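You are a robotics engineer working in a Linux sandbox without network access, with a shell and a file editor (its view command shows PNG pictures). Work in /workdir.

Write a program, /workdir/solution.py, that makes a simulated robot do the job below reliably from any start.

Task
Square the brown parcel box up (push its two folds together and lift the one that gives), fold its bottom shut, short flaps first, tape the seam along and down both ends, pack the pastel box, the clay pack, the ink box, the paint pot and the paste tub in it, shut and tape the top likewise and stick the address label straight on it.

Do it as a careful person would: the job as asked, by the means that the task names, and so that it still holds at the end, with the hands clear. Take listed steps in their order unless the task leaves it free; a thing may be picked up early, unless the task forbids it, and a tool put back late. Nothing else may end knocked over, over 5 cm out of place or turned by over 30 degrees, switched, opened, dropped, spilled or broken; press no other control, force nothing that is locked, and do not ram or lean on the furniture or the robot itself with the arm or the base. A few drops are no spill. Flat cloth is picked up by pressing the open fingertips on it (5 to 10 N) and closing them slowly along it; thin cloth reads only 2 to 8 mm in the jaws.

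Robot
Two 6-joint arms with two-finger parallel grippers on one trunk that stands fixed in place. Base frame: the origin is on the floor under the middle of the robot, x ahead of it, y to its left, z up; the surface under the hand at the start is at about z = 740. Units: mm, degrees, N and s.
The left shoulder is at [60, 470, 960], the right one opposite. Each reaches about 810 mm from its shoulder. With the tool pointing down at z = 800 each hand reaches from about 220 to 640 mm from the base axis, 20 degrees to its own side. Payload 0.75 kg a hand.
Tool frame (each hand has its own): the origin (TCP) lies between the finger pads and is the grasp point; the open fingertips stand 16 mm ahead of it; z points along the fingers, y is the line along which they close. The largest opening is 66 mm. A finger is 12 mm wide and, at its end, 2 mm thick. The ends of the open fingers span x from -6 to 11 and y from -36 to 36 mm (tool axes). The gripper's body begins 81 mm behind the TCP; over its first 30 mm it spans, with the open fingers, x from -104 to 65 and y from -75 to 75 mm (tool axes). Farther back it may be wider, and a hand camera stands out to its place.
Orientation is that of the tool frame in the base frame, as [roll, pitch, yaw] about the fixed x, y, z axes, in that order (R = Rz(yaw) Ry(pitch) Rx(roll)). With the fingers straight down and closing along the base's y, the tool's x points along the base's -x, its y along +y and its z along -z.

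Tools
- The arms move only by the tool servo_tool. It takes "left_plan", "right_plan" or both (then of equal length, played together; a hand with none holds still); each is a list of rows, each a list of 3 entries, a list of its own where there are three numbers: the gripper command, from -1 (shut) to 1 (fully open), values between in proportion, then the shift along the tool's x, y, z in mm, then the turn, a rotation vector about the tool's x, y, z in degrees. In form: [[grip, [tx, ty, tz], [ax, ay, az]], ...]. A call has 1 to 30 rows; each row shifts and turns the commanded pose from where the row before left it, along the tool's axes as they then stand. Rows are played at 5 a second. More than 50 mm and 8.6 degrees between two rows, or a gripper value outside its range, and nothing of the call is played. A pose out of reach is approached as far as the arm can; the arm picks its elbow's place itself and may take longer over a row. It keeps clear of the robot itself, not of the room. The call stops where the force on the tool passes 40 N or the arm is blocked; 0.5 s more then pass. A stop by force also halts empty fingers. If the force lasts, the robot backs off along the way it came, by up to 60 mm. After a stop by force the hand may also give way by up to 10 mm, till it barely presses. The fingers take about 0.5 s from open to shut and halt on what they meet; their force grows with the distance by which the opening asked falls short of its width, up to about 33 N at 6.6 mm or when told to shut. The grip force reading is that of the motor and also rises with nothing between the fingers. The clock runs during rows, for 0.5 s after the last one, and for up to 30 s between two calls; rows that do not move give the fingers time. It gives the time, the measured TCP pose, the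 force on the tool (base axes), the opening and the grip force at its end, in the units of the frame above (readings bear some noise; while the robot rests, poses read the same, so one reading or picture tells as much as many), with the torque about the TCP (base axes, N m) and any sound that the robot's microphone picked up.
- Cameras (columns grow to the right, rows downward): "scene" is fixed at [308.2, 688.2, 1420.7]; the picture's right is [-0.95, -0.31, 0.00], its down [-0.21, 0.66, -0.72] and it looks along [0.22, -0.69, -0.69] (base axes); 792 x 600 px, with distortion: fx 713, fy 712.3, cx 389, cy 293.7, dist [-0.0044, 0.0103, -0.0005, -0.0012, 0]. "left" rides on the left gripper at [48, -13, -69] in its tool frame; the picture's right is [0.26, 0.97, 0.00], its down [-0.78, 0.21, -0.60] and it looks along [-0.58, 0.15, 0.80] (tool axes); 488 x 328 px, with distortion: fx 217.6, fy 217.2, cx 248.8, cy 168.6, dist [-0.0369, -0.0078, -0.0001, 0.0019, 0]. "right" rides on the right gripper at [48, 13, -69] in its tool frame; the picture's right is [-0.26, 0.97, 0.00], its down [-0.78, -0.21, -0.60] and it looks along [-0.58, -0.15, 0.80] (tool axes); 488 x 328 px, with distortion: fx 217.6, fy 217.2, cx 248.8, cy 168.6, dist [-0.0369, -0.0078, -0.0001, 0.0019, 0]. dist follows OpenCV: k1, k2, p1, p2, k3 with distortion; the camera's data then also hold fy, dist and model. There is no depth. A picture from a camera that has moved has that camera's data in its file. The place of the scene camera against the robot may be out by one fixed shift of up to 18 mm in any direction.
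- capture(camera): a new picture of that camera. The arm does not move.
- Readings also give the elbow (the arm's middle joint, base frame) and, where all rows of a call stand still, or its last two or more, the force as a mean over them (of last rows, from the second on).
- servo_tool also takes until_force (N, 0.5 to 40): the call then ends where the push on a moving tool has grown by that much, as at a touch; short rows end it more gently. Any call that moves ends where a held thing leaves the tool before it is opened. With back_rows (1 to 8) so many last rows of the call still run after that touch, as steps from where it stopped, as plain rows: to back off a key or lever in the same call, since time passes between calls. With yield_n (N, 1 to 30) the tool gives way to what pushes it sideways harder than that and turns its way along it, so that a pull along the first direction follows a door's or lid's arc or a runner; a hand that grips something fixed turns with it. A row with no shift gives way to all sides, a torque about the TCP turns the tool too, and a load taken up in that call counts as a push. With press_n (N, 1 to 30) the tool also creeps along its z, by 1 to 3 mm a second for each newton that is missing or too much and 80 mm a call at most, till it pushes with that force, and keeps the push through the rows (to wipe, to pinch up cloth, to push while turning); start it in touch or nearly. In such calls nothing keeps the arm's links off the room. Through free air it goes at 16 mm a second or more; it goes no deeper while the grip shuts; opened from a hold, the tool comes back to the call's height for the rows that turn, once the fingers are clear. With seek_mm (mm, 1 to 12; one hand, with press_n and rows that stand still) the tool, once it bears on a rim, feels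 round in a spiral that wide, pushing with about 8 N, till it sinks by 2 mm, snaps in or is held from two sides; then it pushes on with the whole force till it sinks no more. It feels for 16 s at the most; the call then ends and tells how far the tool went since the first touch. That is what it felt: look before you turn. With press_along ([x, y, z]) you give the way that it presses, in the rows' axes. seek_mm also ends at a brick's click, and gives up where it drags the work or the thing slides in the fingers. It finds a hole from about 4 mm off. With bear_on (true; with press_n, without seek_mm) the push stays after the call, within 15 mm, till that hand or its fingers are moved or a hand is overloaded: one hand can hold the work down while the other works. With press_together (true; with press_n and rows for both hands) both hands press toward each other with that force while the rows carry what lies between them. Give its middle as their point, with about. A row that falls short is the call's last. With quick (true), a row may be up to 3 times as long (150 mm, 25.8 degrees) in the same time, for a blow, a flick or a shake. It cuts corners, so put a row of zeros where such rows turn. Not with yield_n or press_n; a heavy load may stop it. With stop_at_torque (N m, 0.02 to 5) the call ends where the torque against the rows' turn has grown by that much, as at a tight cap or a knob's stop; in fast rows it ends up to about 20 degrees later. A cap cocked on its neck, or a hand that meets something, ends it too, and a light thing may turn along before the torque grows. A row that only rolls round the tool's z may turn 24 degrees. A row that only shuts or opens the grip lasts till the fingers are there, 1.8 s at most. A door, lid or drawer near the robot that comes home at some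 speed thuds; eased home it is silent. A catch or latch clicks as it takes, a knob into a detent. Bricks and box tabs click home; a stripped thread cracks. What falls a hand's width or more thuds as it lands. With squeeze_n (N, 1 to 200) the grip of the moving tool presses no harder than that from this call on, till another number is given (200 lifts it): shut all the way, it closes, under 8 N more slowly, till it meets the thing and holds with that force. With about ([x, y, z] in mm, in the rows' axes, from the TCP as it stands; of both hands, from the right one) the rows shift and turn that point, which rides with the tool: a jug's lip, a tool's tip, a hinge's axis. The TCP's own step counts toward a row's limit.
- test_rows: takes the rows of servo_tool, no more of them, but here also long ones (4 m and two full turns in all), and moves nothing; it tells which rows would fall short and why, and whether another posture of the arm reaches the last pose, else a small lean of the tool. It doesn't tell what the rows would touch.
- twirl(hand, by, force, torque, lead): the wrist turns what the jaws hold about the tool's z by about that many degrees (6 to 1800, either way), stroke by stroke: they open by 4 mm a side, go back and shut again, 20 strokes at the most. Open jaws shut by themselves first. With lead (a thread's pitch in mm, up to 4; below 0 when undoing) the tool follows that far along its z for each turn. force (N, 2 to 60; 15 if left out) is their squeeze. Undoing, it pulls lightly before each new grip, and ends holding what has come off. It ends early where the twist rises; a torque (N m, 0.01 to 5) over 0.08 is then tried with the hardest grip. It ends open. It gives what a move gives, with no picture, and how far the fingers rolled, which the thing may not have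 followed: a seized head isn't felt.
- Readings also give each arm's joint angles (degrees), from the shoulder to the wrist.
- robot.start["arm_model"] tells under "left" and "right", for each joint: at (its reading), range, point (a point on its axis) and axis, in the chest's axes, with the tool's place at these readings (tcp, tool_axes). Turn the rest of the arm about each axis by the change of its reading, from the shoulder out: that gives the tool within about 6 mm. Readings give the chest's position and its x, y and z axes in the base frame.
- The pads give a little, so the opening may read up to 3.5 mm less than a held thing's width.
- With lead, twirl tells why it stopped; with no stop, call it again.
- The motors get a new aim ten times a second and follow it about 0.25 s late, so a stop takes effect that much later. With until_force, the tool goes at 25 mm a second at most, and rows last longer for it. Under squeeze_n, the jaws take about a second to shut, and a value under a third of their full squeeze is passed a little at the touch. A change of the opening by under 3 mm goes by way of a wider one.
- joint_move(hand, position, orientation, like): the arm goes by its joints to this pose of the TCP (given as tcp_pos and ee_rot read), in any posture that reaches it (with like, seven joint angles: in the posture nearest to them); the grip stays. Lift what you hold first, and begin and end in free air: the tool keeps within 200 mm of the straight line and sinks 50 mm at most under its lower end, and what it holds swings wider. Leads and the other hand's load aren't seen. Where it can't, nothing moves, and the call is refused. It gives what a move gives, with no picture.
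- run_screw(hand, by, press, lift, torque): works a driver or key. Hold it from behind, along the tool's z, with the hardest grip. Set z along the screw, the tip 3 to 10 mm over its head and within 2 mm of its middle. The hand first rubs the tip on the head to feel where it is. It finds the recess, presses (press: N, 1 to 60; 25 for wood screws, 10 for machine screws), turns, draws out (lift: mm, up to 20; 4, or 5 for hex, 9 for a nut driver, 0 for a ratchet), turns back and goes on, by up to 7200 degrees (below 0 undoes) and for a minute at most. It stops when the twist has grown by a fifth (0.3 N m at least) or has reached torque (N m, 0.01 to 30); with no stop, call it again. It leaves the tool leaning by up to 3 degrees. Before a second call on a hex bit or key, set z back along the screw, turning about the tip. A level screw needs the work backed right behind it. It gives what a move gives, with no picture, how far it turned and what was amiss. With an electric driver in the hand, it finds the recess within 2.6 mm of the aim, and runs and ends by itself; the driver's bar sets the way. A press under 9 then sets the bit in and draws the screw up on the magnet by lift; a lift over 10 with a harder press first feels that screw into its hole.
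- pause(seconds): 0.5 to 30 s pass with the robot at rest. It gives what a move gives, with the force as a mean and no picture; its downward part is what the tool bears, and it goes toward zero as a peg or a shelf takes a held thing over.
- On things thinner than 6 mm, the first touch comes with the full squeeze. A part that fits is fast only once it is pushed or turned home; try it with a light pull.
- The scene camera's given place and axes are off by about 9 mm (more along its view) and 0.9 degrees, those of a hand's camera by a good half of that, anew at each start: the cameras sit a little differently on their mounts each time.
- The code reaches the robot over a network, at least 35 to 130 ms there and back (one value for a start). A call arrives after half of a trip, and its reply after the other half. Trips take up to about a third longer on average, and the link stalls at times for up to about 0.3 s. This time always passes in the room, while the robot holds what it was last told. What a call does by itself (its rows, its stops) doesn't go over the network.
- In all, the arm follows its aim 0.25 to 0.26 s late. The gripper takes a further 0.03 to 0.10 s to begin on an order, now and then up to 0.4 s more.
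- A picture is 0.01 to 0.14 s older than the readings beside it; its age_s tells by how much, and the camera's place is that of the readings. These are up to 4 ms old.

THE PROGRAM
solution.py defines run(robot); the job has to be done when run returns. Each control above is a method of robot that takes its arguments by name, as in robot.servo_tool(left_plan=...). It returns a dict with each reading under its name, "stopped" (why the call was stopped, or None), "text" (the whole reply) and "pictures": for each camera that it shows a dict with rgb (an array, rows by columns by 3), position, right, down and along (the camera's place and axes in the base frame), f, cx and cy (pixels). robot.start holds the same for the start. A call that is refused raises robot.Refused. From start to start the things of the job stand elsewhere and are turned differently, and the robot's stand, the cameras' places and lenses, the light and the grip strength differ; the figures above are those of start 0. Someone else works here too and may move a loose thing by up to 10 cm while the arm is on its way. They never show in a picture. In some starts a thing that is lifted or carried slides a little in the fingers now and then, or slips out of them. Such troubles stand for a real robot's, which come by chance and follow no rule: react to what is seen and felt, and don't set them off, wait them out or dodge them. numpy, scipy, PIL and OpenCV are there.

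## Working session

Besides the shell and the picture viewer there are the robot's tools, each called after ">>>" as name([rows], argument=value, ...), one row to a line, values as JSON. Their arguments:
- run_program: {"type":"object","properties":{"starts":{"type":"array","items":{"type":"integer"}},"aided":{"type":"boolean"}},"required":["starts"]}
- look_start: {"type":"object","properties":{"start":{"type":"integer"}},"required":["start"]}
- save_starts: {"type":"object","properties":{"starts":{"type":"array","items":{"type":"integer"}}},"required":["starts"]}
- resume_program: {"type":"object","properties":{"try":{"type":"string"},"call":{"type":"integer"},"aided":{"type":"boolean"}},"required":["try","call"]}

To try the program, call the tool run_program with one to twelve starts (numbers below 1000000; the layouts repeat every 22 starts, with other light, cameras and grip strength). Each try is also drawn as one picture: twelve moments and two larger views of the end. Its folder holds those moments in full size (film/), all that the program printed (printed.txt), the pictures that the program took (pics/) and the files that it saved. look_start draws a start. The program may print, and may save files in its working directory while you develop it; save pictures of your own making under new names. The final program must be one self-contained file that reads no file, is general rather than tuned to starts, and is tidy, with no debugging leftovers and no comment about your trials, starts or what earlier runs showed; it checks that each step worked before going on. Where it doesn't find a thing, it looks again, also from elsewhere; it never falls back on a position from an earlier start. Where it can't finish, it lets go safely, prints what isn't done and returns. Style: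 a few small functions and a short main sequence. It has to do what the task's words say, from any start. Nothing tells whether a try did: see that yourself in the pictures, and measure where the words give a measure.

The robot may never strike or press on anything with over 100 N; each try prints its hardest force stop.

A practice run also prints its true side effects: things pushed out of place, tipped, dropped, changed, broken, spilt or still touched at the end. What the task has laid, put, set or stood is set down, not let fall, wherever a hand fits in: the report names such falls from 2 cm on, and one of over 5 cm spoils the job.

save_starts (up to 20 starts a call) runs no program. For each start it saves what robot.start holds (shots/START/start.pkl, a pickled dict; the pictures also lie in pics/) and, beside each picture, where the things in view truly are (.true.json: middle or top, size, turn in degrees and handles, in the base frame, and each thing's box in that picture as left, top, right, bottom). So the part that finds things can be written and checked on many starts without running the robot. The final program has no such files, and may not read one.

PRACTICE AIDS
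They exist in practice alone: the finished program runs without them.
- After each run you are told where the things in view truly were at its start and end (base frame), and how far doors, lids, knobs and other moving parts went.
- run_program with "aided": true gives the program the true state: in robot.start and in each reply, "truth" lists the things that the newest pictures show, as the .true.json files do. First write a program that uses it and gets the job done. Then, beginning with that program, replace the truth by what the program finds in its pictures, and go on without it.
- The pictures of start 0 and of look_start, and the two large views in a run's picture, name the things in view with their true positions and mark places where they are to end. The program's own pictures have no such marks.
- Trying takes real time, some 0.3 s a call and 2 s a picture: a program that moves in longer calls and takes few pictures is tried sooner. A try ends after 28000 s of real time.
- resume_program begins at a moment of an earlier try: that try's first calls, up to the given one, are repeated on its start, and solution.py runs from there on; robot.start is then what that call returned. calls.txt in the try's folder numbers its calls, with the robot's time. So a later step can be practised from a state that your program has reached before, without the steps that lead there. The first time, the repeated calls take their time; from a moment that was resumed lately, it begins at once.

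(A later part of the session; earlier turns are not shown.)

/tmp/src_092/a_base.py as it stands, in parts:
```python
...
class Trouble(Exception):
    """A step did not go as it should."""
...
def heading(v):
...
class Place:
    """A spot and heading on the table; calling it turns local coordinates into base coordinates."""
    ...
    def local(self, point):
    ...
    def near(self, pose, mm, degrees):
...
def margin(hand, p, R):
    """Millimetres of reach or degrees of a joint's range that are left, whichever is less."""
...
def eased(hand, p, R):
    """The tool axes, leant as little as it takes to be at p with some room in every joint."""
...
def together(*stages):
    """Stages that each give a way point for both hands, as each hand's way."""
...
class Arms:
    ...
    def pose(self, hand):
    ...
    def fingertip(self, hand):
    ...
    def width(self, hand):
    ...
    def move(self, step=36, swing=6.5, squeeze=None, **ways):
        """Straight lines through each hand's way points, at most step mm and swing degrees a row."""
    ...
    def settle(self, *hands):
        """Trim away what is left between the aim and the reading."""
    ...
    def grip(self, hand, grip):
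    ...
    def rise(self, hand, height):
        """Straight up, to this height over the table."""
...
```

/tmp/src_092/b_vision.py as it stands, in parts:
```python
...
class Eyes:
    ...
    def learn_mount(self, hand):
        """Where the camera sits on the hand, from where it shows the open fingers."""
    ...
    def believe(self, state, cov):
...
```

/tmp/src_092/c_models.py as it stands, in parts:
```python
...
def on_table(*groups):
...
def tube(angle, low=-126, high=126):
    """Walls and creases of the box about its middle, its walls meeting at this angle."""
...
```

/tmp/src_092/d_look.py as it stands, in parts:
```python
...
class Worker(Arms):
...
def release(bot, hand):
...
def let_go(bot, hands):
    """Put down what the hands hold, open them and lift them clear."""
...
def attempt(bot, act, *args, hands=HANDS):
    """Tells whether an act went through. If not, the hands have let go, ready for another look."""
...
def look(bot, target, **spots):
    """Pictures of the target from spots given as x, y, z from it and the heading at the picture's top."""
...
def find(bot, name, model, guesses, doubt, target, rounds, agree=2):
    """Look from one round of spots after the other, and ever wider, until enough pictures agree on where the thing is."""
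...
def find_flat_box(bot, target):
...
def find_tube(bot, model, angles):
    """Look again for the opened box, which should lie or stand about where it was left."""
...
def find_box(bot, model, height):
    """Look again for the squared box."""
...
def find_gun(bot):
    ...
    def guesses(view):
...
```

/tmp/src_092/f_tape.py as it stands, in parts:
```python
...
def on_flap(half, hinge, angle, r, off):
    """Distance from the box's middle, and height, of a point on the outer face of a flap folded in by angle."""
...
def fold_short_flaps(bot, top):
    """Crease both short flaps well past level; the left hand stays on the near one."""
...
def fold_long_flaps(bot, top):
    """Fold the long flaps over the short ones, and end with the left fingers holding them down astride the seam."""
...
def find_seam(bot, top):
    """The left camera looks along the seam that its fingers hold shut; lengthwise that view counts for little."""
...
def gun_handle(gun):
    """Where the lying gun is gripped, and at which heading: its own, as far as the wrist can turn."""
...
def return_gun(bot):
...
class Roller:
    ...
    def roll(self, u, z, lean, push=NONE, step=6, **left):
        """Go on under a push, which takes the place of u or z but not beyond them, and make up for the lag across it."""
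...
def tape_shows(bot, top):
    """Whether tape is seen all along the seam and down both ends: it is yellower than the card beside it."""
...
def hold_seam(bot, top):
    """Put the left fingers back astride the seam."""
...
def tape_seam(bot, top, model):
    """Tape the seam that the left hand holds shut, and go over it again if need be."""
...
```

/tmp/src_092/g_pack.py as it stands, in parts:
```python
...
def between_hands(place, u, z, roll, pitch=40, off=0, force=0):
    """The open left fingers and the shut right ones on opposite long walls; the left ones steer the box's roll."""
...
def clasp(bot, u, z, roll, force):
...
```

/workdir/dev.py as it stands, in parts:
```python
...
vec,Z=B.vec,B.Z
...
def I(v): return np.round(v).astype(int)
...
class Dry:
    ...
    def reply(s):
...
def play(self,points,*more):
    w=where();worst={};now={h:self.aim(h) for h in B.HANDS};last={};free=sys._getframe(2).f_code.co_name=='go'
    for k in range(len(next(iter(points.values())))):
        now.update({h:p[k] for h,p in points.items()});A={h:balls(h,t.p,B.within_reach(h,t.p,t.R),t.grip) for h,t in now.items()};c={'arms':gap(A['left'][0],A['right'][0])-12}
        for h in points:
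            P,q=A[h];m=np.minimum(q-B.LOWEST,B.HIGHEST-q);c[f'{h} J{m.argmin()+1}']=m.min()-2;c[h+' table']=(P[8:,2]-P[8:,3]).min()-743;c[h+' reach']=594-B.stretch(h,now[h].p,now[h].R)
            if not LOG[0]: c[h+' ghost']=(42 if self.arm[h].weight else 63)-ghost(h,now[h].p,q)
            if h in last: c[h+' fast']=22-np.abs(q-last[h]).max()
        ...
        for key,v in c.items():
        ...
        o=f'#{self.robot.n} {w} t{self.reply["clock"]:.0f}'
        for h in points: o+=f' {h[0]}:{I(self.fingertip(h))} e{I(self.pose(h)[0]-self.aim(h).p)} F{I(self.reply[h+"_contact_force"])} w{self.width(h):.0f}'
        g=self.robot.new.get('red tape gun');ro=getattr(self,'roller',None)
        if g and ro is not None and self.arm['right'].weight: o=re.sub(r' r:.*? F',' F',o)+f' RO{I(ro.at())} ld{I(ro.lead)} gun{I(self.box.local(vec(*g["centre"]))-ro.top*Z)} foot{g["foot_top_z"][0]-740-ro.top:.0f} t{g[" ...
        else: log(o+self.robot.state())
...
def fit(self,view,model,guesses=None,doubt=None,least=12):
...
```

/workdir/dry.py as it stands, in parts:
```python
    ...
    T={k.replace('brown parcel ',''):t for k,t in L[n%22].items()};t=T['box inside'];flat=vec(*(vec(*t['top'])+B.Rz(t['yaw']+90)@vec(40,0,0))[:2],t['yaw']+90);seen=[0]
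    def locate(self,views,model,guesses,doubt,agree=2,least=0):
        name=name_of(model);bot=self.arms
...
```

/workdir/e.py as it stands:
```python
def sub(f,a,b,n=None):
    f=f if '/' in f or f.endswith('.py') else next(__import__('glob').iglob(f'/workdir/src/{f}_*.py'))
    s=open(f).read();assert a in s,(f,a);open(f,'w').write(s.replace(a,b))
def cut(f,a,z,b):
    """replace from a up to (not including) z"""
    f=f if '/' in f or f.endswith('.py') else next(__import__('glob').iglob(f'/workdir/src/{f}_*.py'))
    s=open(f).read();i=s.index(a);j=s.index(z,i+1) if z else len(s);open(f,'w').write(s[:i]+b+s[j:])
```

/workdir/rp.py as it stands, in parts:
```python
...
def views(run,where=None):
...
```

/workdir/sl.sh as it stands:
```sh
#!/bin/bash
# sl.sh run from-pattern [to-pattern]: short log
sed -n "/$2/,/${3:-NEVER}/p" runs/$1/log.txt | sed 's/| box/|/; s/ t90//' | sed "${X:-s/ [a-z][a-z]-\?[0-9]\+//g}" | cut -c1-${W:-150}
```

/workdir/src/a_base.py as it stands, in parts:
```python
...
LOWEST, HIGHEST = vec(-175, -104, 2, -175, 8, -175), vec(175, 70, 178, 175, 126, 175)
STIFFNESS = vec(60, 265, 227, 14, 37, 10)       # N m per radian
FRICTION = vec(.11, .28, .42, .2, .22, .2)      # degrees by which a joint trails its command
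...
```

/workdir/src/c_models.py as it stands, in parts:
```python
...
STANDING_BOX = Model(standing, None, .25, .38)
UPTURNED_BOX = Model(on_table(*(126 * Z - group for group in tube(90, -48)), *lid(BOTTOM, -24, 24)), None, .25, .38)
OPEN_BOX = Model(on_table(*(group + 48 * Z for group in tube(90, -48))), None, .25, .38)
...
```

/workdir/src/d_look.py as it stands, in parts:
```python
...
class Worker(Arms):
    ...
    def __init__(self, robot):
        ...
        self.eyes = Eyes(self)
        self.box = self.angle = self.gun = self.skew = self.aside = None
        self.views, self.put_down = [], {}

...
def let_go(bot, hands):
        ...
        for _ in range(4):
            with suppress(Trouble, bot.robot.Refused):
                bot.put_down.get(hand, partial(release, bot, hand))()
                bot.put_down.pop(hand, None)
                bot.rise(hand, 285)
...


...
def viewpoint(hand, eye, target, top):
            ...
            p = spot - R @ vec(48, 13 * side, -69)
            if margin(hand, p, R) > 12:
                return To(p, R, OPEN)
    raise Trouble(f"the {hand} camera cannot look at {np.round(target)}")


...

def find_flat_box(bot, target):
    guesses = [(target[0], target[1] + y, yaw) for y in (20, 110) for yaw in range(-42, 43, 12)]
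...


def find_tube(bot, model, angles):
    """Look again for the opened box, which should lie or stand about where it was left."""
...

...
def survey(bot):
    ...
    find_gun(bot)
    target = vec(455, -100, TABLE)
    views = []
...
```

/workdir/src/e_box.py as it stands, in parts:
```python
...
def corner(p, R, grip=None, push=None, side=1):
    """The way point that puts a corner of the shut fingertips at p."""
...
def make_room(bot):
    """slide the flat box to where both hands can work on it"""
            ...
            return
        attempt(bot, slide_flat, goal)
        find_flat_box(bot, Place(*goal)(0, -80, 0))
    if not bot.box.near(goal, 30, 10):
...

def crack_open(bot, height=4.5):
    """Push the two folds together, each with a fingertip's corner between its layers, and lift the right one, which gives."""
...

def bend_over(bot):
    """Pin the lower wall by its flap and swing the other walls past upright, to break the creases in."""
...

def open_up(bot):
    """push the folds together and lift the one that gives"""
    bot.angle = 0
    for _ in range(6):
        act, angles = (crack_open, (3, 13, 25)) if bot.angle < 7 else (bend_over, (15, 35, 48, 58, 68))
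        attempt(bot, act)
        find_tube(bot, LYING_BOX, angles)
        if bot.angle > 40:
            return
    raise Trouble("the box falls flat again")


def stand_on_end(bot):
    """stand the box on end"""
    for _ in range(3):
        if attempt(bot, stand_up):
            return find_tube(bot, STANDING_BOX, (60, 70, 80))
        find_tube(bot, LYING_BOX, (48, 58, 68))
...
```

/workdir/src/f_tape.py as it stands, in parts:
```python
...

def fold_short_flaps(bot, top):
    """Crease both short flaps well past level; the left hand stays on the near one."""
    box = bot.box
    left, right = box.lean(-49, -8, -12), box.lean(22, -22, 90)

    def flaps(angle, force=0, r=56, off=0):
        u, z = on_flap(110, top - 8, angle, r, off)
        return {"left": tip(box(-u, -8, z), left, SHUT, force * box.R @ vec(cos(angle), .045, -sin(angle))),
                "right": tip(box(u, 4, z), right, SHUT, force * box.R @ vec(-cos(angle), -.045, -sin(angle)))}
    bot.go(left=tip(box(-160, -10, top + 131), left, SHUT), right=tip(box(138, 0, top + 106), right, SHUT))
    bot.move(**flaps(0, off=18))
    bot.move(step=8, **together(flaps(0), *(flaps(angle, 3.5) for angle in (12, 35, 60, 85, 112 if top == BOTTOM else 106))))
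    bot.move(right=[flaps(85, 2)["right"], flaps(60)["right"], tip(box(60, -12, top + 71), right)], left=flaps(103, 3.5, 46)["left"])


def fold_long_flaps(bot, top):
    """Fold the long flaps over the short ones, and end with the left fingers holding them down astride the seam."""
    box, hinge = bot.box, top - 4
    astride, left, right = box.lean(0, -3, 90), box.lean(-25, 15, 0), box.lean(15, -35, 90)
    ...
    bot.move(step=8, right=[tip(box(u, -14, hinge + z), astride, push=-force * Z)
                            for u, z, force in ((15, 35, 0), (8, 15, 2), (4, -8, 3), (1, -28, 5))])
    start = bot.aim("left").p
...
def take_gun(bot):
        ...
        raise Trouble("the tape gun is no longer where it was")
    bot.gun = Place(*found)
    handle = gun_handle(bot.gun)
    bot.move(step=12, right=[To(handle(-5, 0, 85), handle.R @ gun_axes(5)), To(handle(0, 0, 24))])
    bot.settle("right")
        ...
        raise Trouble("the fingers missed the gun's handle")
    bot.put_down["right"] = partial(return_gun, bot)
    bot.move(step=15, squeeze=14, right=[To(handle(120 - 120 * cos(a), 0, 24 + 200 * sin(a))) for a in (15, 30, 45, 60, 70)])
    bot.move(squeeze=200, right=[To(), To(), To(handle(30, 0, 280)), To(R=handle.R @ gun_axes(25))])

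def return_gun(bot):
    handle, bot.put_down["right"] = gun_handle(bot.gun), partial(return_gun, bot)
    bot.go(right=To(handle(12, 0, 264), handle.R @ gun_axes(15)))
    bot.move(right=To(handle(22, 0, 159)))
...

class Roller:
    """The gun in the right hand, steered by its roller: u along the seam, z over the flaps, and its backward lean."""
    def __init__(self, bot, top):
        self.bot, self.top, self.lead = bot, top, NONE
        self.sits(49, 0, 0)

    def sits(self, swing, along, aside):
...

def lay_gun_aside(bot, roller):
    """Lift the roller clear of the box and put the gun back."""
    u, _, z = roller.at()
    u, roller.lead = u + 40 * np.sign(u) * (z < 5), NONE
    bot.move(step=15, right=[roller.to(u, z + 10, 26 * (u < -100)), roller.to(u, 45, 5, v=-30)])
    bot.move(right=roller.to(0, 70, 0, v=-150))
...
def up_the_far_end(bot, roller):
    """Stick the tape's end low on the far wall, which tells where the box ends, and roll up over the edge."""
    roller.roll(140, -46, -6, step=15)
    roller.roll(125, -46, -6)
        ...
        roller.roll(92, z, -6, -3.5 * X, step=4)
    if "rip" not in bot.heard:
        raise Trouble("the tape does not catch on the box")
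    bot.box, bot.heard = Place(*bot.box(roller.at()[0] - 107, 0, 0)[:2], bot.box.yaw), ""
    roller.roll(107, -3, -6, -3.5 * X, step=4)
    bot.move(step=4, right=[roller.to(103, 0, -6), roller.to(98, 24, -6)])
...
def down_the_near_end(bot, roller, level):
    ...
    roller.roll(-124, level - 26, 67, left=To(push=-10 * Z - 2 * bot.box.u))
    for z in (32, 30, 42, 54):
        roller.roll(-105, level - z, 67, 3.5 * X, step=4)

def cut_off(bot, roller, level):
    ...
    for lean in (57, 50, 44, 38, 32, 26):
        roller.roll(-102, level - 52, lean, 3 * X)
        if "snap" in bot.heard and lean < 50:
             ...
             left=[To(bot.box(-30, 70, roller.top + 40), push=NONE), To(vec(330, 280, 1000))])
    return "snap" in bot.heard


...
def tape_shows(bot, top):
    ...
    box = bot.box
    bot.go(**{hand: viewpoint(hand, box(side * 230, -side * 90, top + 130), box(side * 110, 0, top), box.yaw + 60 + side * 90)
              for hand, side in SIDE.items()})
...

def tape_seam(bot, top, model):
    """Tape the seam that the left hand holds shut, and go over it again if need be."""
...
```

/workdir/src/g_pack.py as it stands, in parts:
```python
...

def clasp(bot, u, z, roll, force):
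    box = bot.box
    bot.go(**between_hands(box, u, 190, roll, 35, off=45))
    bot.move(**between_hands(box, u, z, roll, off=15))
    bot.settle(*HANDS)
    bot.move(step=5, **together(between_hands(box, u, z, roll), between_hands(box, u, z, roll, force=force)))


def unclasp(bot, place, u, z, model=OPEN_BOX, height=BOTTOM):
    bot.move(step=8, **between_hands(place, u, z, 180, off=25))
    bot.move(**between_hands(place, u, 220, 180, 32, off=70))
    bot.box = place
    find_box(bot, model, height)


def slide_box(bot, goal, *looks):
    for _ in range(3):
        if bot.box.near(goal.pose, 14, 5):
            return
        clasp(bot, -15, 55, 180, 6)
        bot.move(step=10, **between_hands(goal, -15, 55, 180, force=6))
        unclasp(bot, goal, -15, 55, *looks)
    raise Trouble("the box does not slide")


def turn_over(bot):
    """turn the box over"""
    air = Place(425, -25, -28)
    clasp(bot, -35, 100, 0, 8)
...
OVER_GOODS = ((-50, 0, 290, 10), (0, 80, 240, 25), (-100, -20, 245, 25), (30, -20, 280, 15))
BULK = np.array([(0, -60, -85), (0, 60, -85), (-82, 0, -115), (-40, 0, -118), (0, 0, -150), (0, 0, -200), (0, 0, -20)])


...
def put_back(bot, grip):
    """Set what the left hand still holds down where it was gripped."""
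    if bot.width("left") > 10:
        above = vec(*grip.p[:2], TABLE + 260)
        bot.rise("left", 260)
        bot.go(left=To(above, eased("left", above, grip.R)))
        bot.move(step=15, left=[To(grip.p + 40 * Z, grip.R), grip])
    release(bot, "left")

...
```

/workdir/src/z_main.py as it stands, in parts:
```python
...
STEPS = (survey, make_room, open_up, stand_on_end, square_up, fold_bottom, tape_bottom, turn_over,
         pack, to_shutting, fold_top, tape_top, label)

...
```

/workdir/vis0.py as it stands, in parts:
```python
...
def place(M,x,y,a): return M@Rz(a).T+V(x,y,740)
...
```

```bash
cd /workdir && cat > /tmp/p.py <<'E'
from e import *
# crack
cut('e','def crack_open','def bend_over','''def crack_open(bot, lean, height):
    """Push the two folds together, the left one by its lower layer, and lift the right one, which gives."""
    box, u = bot.box, -8
    left = box.lean(0, 14, 90)

    def right(v, z, lean=lean, grip=None, push=None):
        return corner(box(u, v, z), box.lean(0, -lean, 90), grip, push)

    def right_at():
        return box.local(bot.fingertip("right") + 6 * bot.aim("right").R[:, 0])
    bot.go(left=tip(box(u, 130, 130), left, SHUT), right=right(-296, 130, grip=SHUT))
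    bot.move(left=tip(box(u, 129, 20), left), right=right(-298, 20))
    bot.settle(*HANDS)
    bot.move(step=4, left=tip(box(u, 129, -7), left), right=right(-298, -4))
    low = right_at()[2] + height
    bot.move(step=4, right=[right(-298, low + 2), right(-290, low + 2)])
    sag = low + 2 - right_at()[2]
    bot.move(step=4, right=[right(-288, low + sag), right(-258, low + sag)])
    start, stop = right_at()[1], bot.pose("left")[0] - 3 * Z
    for angle, force in ((0, 4), (1, 7), (4, 9), (8, 11), (13, 10), (18, 6), (28, 3), (40, 2), (52, 1.5), (62, 1.5)):
        fold = start + 160 - 160 * cos(angle), low + 160 * sin(angle), np.clip(angle / 2, lean, 22)
        bot.move(step=6, right=right(*fold, push=force * box.v), left=To(stop, push=(1 - force) * box.v - 3 * Z))
        if abs((bot.pose("left")[0] - stop) @ box.v) > 30:
            break
    bot.move(step=12, right=[right(-248, 113, 22, push=NONE), right(-290, 120, 22)], left=To(push=NONE))
    bot.move(left=tip(box(u, 150, 150), left), right=right(-290, 200, 22))


''')
cut('e','def open_up','def stand_on_end','''def open_up(bot):
    """push the folds together and lift the one that gives"""
    bot.angle = 0
    for lean, height in ((6, 2.5), (22, 3.5), (0, 2.5), (22, 2), (11, 3.5)) * 2:
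        if bot.angle < 7:
            attempt(bot, crack_open, lean, height)
        else:
            attempt(bot, bend_over)
        find_tube(bot, LYING_BOX, (3, 13, 25) if bot.angle < 7 else (15, 35, 48, 58, 68))
        if bot.angle > 40:
            return
        if bot.angle < 7:
            make_room(bot)
    raise Trouble("the box falls flat again")


''')
sub('e','''        attempt(bot, slide_flat, goal)
        find_flat_box(bot, Place(*goal)(0, -80, 0))''','''        attempt(bot, slide_flat, goal)
        find_flat_box(bot, np.linspace(bot.box.pose, goal, 3))''')
cut('d','def find_flat_box','def find_tube','''def find_flat_box(bot, guesses):
    bot.box = Place(*find(bot, "flat box", FLAT_BOX, guesses, (25, 25, 6), Place(*guesses[-1])(0, -90, 0), FROM_ABOVE))


''')
cut('d','''    target = vec(455, -100, TABLE)''',None,'''    views, guesses = [], [(455, y, yaw) for y in (-80, 10) for yaw in range(-42, 43, 12)]
    for spots in FROM_ABOVE[::-1]:
        views += look(bot, vec(455, -100, TABLE), **spots)
        unlearnt = [hand for hand in unlearnt if not bot.eyes.learn_mount(hand)]
    likeliest = bot.eyes.vote(views, FLAT_BOX, guesses, (35, 35, 5))
    found = bot.eyes.locate(views[::-1], FLAT_BOX, likeliest, (25, 25, 5))
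    if found is None:
        find_flat_box(bot, guesses + [(455, 0, 0)])
    else:
        bot.box = Place(*found)
''')
sub('b','''    def locate(self''','''    def vote(self, views, model, guesses, doubt):
        """The one guess that most views lead to, for a thing that has parts which look alike."""
        state, cov, finds = self.state, self.cov, []
        for view in views:
            finds.append(self.fit(view, model, guesses, doubt))
            self.believe(state, cov)
        finds = [found for found in finds if found is not None]
        return sorted(finds, key=lambda found: np.abs(finds - found).sum())[:1]

    def locate(self''')
# letting go
sub('d','''            with suppress(Trouble, bot.robot.Refused):
                bot.put_down.get(hand, partial(release, bot, hand))()
''','''            if bot.width(hand) < 10:
                bot.put_down.pop(hand, None)
            with suppress(Trouble, bot.robot.Refused):
                bot.put_down.get(hand, partial(release, bot, hand))()
''')
cut('g','''    if bot.width("left") > 10:''','''    release(bot, "left")''','''    above = vec(*grip.p[:2], TABLE + 260)
    bot.rise("left", 260)
    bot.go(left=To(above, eased("left", above, grip.R)))
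    bot.move(step=15, left=[To(grip.p + 40 * Z, grip.R), grip])
''')
sub('d','self.gun = self.skew','self.gun = self.gun_home = self.skew')
sub('d','''            if margin(hand, p, R) > 12:
''','''            if margin(hand, p, R) > 12 and all(x > 220 or z > 900 for x, _, z in p + BULK @ R.T):
''')
sub('g','''BULK = np.array([(0, -60, -85), (0, 60, -85), (-82, 0, -115), (-40, 0, -118), (0, 0, -150), (0, 0, -200), (0, 0, -20)])
''','')
sub('a','''STIFFNESS = ''','''BULK = np.array([(0, -60, -85), (0, 60, -85), (-82, 0, -115), (-40, 0, -118), (0, 0, -150), (0, 0, -200), (0, 0, -20)])
STIFFNESS = ''')
# gun
sub('f','''    bot.gun = Place(*found)
    handle = gun_handle(bot.gun)
''','''    bot.gun, bot.gun_home = Place(*found), bot.gun_home or Place(*found)
    handle = gun_handle(bot.gun)
''')
sub('f','''    handle, bot.put_down["right"] = gun_handle(bot.gun), partial(return_gun, bot)
''','''    bot.gun, handle, bot.put_down["right"] = bot.gun_home, gun_handle(bot.gun_home), partial(return_gun, bot)
''')
sub('f','''class Roller:''','''def slide_gun_home(bot):
    """Gripped with the hand the other way round, the lying gun can be turned to any heading."""
    def handle(gun, z, grip=None):
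        return To(gun(-52, -17, z), gun.R @ DOWN, grip)
    bot.go(right=handle(bot.gun, 180, OPEN))
    bot.move(right=handle(bot.gun, 80))
    bot.settle("right")
    bot.move(step=12, right=handle(bot.gun, 30))
    bot.grip("right", SHUT)
    bot.gun = bot.gun_home
    bot.move(step=6, swing=3, right=handle(bot.gun, 31))
    bot.grip("right", OPEN)
    bot.move(right=handle(bot.gun, 180))


def straighten_gun(bot):
    """leave the tape gun as it lay"""
    for _ in range(2):
        find_gun(bot)
        if bot.gun.near(bot.gun_home.pose, 28, 15):
            return
        attempt(bot, slide_gun_home, hands=["right"])


class Roller:''')
sub('z','tape_top, label)','tape_top, label, straighten_gun)')
sub('f','''        self.bot, self.top, self.lead = bot, top, NONE
''','''        self.bot, self.top, self.lead = bot, top, NONE
        self.width, self.press = bot.width("right"), np.clip(bot.reply["right_finger_force"] / 10, 2, 3.5)
''')
sub('f','''

def lay_gun_aside''','''
    def on_wall(self, u, z, lean, step=4):
        """Roll on an end wall, and ease off if that pries the fingers open."""
        self.roll(u, z, lean, -np.sign(u) * self.press * X, step)
        self.press = np.clip(self.press - np.clip(.4 * (self.bot.width("right") - self.width - .8), -.15, .6), 1.5, 3.5)


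def lay_gun_aside''')
sub('f','''    u, roller.lead = u + 40 * np.sign(u) * (z < 5), NONE
''','''    u, roller.lead = u if z > 5 or abs(u) < 70 else max(u, 145) if u > 0 else min(u, -170), NONE
''')
cut('f','''    roller.roll(140, -46''','''    if "rip" not''','''    roller.roll(140, -38, -6, step=15)
    roller.roll(125, -38, -6)
    roller.roll(116, -38, -6, left=To(push=2 * bot.box.u - 12 * Z))
    roller.lead, roller.width, bot.heard = roller.lead - 4 * Y, bot.width("right"), ""
    for z in (-38, -38, -30, -21, -12):
        roller.on_wall(92, z, -6)
''')
sub('f','roller.roll(107, -3, -6, -3.5 * X, step=4)','roller.on_wall(107, -3, -6)')
sub('f','''    for z in (32, 30, 42, 54):
        roller.roll(-105, level - z, 67, 3.5 * X, step=4)''','''    roller.width = bot.width("right")
    for z in (32, 30, 41, 51):
        roller.on_wall(-105, level - z, 67)''')
sub('f','roller.roll(-102, level - 52, lean, 3 * X)','roller.on_wall(-102, level - 49, lean, 6)')
sub('f','''    return "snap" in bot.heard
''','''    return bot.heard.rfind("snap") > bot.heard.rfind("rip")
''')
sub('f','''    return_gun(bot)
    if torn''','''    bot.put_down["right"] = partial(return_gun, bot)
    if torn''')
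sub('f','box(side * 230, -side * 90, top + 130)','box(side * 225, -side * 90, 215 + top / 2)')
cut('f','def tape_seam',None,'''def tape_seam(bot, top, place, model):
    """Tape the seam that the left hand holds shut, and go over it again if need be."""
    for tries_left in (3, 2, 1, 0):
        if not any(attempt(bot, take_gun, hands=["right"]) for _ in range(4)):
            raise Trouble("I cannot get hold of the tape gun")
        went_well = attempt(bot, run_tape, top, hands=["right"])
        if bot.aim("left").grip == ASTRIDE:
            continue
        if went_well:
            attempt(bot, return_gun, hands=["right"])
        else:
            let_go(bot, ["left"])
        find_box(bot, model, top)
        if (went_well or not tries_left) and tape_shows(bot, top):
            return
        if tries_left:
            if not bot.box.near(place.pose, 30, 9):
                slide_box(bot, place, model, top)
            hold_seam(bot, top)
    raise Trouble("the tape does not stick from end to end")


def fold_flaps(bot, top):
    fold_short_flaps(bot, top)
    fold_long_flaps(bot, top)
    find_seam(bot, top)


def fold_shut(bot, top, place, walls):
    for _ in range(3):
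        if attempt(bot, fold_flaps, top):
            return
        find_box(bot, walls, top)
        if not bot.box.near(place.pose, 30, 9):
            slide_box(bot, place, walls, top)
    raise Trouble("the flaps do not lie down")


def fold_bottom(bot):
    """fold the bottom shut"""
    fold_shut(bot, BOTTOM, FOLDING, UPTURNED_WALLS)


def tape_bottom(bot):
    """tape the bottom"""
    tape_seam(bot, BOTTOM, FOLDING, UPTURNED_BOX)


def fold_top(bot):
    """fold the top shut"""
    fold_shut(bot, TOP, SHUTTING, WALLS)


def tape_top(bot):
    """tape the top"""
    tape_seam(bot, TOP, SHUTTING, PARCEL)
''')
sub('c','''UPTURNED_BOX = ''','''UPTURNED_WALLS = Model(on_table(*(126 * Z - group for group in tube(90, -46))), None, .25, .36)
WALLS = Model(on_table(*(group + 48 * Z for group in tube(90, -48, 44))), None, .25, .36)
UPTURNED_BOX = ''')
cut('g','def clasp','def turn_over','''def clasp(bot, u, z, roll, force):
    box = bot.box
    bot.go(**between_hands(box, u, 190, roll, 35, off=45))
    bot.move(**between_hands(box, u, z, roll, off=15))
    bot.settle(*HANDS)
    bot.move(step=5, **together(between_hands(box, u, z, roll), between_hands(box, u, z, roll, force=force)))


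def unclasp(bot, place, u, z, model=OPEN_BOX, height=BOTTOM):
    bot.move(step=8, **between_hands(place, u, z, 180, off=25))
    bot.move(**between_hands(place, u, 220, 180, 32, off=70))
    bot.box = place
    find_box(bot, model, height)


def slide_box(bot, goal, model=OPEN_BOX, height=BOTTOM):
    z = 100 if model in (UPTURNED_BOX, UPTURNED_WALLS) else 55
    for _ in range(3):
        if bot.box.near(goal.pose, 14, 5):
            return
        clasp(bot, -15, z, 180, 6)
        bot.move(step=10, **between_hands(goal, -15, z, 180, force=6))
        unclasp(bot, goal, -15, z, model, height)
    if not bot.box.near(goal.pose, 25, 9):
        raise Trouble("the box does not slide")


''')
cut('f','def fold_short_flaps','def fold_long_flaps','''def fold_short_flaps(bot, top):
    """Crease both short flaps well past level; the left hand stays on the near one."""
    box = bot.box
    left, right = box.lean(-49, -8, -12), box.lean(22, -22, 90)

    def flaps(angle, force=0, off=0, left=left):
        u, z = on_flap(110, top - 8, angle, 56, off)
        return {"left": tip(box(-u, -8, z), left, SHUT, force * box.R @ vec(cos(angle), .045, -sin(angle))),
                "right": tip(box(u, 4, z), right, SHUT, force * box.R @ vec(-cos(angle), -.045, -sin(angle)))}
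    bot.go(left=tip(box(-160, -10, top + 131), left, SHUT), right=tip(box(138, 0, top + 106), right, SHUT))
    bot.move(**flaps(0, off=18))
    creasing = [flaps(angle, 3.5) for angle in (12, 35, 60, 85, 112 if top == BOTTOM else 106)]
    bot.move(step=8, **together(flaps(0), *creasing, flaps(98, 3.5, left=box.lean(-53, -8, -12))))
    bot.move(right=[flaps(85, 2)["right"], flaps(60)["right"], tip(box(60, -12, top + 71), right)])
    bot.box = Place(*box(9, 0, 0)[:2], box.yaw)


''')
sub('f','(4, -8, 3), (1, -28, 5))','(2, -8, 3), (-5, -28, 5))')
sub('dev.py',"w{self.width(h):.0f}'","w{self.width(h):.1f}'")
sub('dev.py',"ld{I(ro.lead)}","p{ro.press:.1f} ld{I(ro.lead)}")
E
PYTHONPATH=. python3 /tmp/p.py && cat dry.py && NOMALLOC=1 python3 dry.py 14 20 2>&1 | cut -c1-140 | head -30; X='s/zz//' W=190 ./sl.sh 092_start45 "== fold_bottom" | head -14;  X='s/zz//' W=190 ./sl.sh 092_start52 "== fold_bottom" | head -12
```

```text
import sys;sys.path.insert(0,'/workdir')
from dev import *
L=pickle.load(open('/workdir/layouts.pkl','rb'))
GX={15:459,12:470,9:559}
for n in map(int,sys.argv[1:] or [11]):
    T={k.replace('brown parcel ',''):t for k,t in L[n%22].items()};t=T['box inside'];flat=vec(*(vec(*t['top'])+B.Rz(t['yaw']+90)@vec(40,0,0))[:2],t['yaw']+90);seen=[0]
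    def locate(self,views,model,guesses,doubt,agree=2,least=0):
        name=name_of(model);bot=self.arms
        if name=='FLAT_BOX': x=flat if bot.box is None else sys._getframe(3).f_locals['goal']
        elif name=='GUN': x=vec(GX.get(n,496),flat[1]-365,0) if bot.gun is None else bot.gun.pose
        elif name=='LABEL' or any(g.model is model for g in B.GOODS): x=truth_of(name,T)
        else: G=guesses(views[0]) if callable(guesses) else guesses;x=vec(*G[len(G)//2+(len(G)==5 or G[0][-1]==65)])
        self.state=np.append(self.state[:36],x);return x
    B.Eyes.locate=locate;B.Eyes.fit=lambda s,v,m,g=None,*a,**k:s.state[36:] if g is None else g[0];B.Eyes.learn_mount=lambda s,h:True
    B.colour_spots=lambda *a:[];B.check_hold=lambda b,g:True;w0=B.Arms.width;B.Arms.width=lambda s,h:22 if sys._getframe(1).f_code.co_name=='take_gun' else s.reply[h+'_width']
    if hasattr(B,'hold_of_gun'): B.hold_of_gun=lambda *a:None
    B.View.colours=lambda s,p:np.full((4,3),np.nan)
    B.View.colours=lambda s,p:np.full((len(p),3),np.nan)
    for k in('cut_off',): setattr(B,k,lambda *a,f=getattr(B,k):f(*a) or True)
    r=Dry(n);print('--',n);make(limit=200)(r);print('sim s',r.rows/5)
-- 14
EXC TypeError("unsupported operand type(s) for -: 'list' and 'tuple'") ['survey:892' 'vote:658' '<lambda>:658']
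sim s 28.3
-- 20
EXC TypeError("unsupported operand type(s) for -: 'list' and 'tuple'") ['survey:892' 'vote:658' '<lambda>:658']
sim s 28.7
== fold_bottom #115 real 371
#116 fold_short_flaps:9 t223 l:[269 -3 1042] e[0 1 -5] F[-1 5 -2] w0 r:[514 -176 1023] e[0 0 1] F[-6 -2 -2] w0 |[464 -38 866] y144 lw81
#117 fold_short_flaps:10 t224 l:[296 -17 955] e[2 3 -2] F[0 -1 2] w0 r:[510 -166 959] e[-1 3 2] F[1 1 1] w0 |[464 -38 866] y144 lw81
#118 fold_short_flaps:11 t229 l:[357 -65 894] e[3 1 11] F[-2 1 17] w0 r:[452 -125 880] e[1 -1 -3] F[0 1 4] w0 |[449 -39 866] y142 lb123 lw87 rb112
#119 fold_short_flaps:12 t230 r:[445 -138 989] e[1 1 2] F[0 1 -2] w0 l:[349 -56 890] e[2 5 -4] F[2 -5 0] w0 |[434 -31 878] y142 t93 lb62 lw87 rb114
#120 fold_long_flaps:18 t232 r:[406 -111 976] e[-2 3 4] F[-4 -4 -1] w66 |[434 -31 878] y142 t93 lb62 lw87 rb114
#121 fold_long_flaps:19 t232 r:[409 -114 972] e[1 0 0] F[-3 -4 -2] w66 |[434 -31 878] y142 t93 lb62 lw87 rb114
#122 fold_long_flaps:20 t236 r:[396 -105 882] e[0 0 -2] F[1 1 5] w66 |[431 -29 869] y140 t91 lb123 lw88 rb112
#123 fold_long_flaps:23 t238 l:[239 23 1006] e[-1 2 -3] F[1 -5 0] w0 |[433 -29 866] y139 lb121 lw88 rb66
#124 fold_long_flaps:24 t239 l:[345 62 979] e[5 5 0] F[-1 0 2] w52 |[433 -29 866] y139 lb121 lw88 rb66
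#125 fold_long_flaps:25 t240 l:[397 23 952] e[5 5 -1] F[-3 3 1] w52 |[433 -29 866] y139 lb121 lw88 rb66
#126 pinch_flap:1 t242 l:[393 18 953] e[2 0 0] F[-3 3 1] w3 |[437 -24 866] y137 lb121 lw91 rb66
#127 fold_long_flaps:27 t245 l:[367 -11 952] e[-3 -1 14] F[-5 15 24] w14 |[423 -33 867] y151 t91 bt10 fb14 lb121 lw87 rb67
#128 fold_long_flaps:28 t246 r:[395 -101 895] e[0 3 1] F[1 2 -3] w4 |[416 -39 869] y152 t92 fb14 ft-9 lb121 lw87 rb68
== fold_bottom #111 real 391
#112 fold_short_flaps:9 t216 l:[269 3 1045] e[1 2 -2] F[0 5 -1] w0 r:[514 -169 1022] e[1 -1 0] F[-7 -3 -2] w0 |[461 -32 866] y144 lw82
#113 fold_short_flaps:10 t218 l:[294 -12 957] e[2 2 0] F[0 -2 1] w0 r:[510 -158 958] e[0 3 1] F[1 0 2] w0 |[461 -32 866] y144 lw82
#114 fold_short_flaps:11 t222 l:[355 -59 894] e[3 0 10] F[-2 2 16] w0 r:[452 -119 880] e[2 -2 -3] F[-1 0 5] w0 |[446 -29 866] y144 lb125 lw88 rb111
#115 fold_short_flaps:12 t224 r:[444 -130 987] e[1 1 0] F[0 1 -2] w0 l:[350 -49 893] e[4 5 -1] F[2 -4 1] w0 |[444 -25 867] y143 lb63 lw87 rb114
#116 fold_long_flaps:18 t225 r:[407 -105 974] e[1 2 2] F[-4 -4 -2] w66 |[444 -25 867] y143 lb63 lw87 rb114
#117 fold_long_flaps:19 t226 r:[407 -107 972] e[0 0 0] F[-1 -1 1] w66 |[444 -25 867] y143 lb63 lw87 rb114
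#118 fold_long_flaps:20 t230 r:[396 -100 879] e[2 -2 -5] F[0 0 3] w66 |[442 -24 866] y143 lb117 lw88 rb113
#119 fold_long_flaps:23 t231 l:[237 27 1007] e[0 1 -2] F[1 -4 -1] w0 |[442 -24 866] y143 lb118 lw88 rb103
#120 fold_long_flaps:24 t233 l:[340 66 978] e[3 2 -1] F[0 0 1] w53 |[442 -24 866] y143 lb118 lw88 rb103
#121 fold_long_flaps:25 t234 l:[391 28 955] e[1 3 2] F[-2 3 2] w53 |[442 -24 866] y143 lb118 lw88 rb103
#122 pinch_flap:1 t235 l:[388 25 954] e[-2 0 1] F[-2 2 1] w2 |[443 -21 866] y141 lb118 lw88 rb102
```

```bash
cd /workdir && cat > /tmp/p.py <<'E'
from e import *
sub('b','np.abs(finds - found)','np.abs(np.subtract(finds, found))')
sub('dry.py',"if bot.gun is None else bot.gun.pose","if bot.gun is None else bot.gun.pose+(0,-10,-20)*np.array(sys._getframe(3).f_code.co_name=='straighten_gun')")
E
PYTHONPATH=. python3 /tmp/p.py && NOMALLOC=1 python3 dry.py 14 20 3 2>&1 | cut -c1-140 | head -40
```

```text
-- 14
 WARN fold_long_flaps:20 {'arms': (0 12)}
 WARN fold_long_flaps:20 {'arms': (0 12)}
DONE 8s
sim s 823.7
-- 20
 WARN fold_long_flaps:20 {'arms': (0 12)}
 WARN fold_long_flaps:20 {'arms': (0 12)}
DONE 8s
sim s 854.1
-- 3
 WARN fold_long_flaps:20 {'arms': (0 12)}
 WARN fold_long_flaps:20 {'arms': (0 12)}
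DONE 9s
sim s 869.4
```

```bash
cd /workdir && echo "import sys;sys.path.insert(0,'/workdir');import dev;run=dev.make(upto='tape_bottom',extra=dev.B.straighten_gun,limit=1000)" > solution.py
```

```text
(no output)
```

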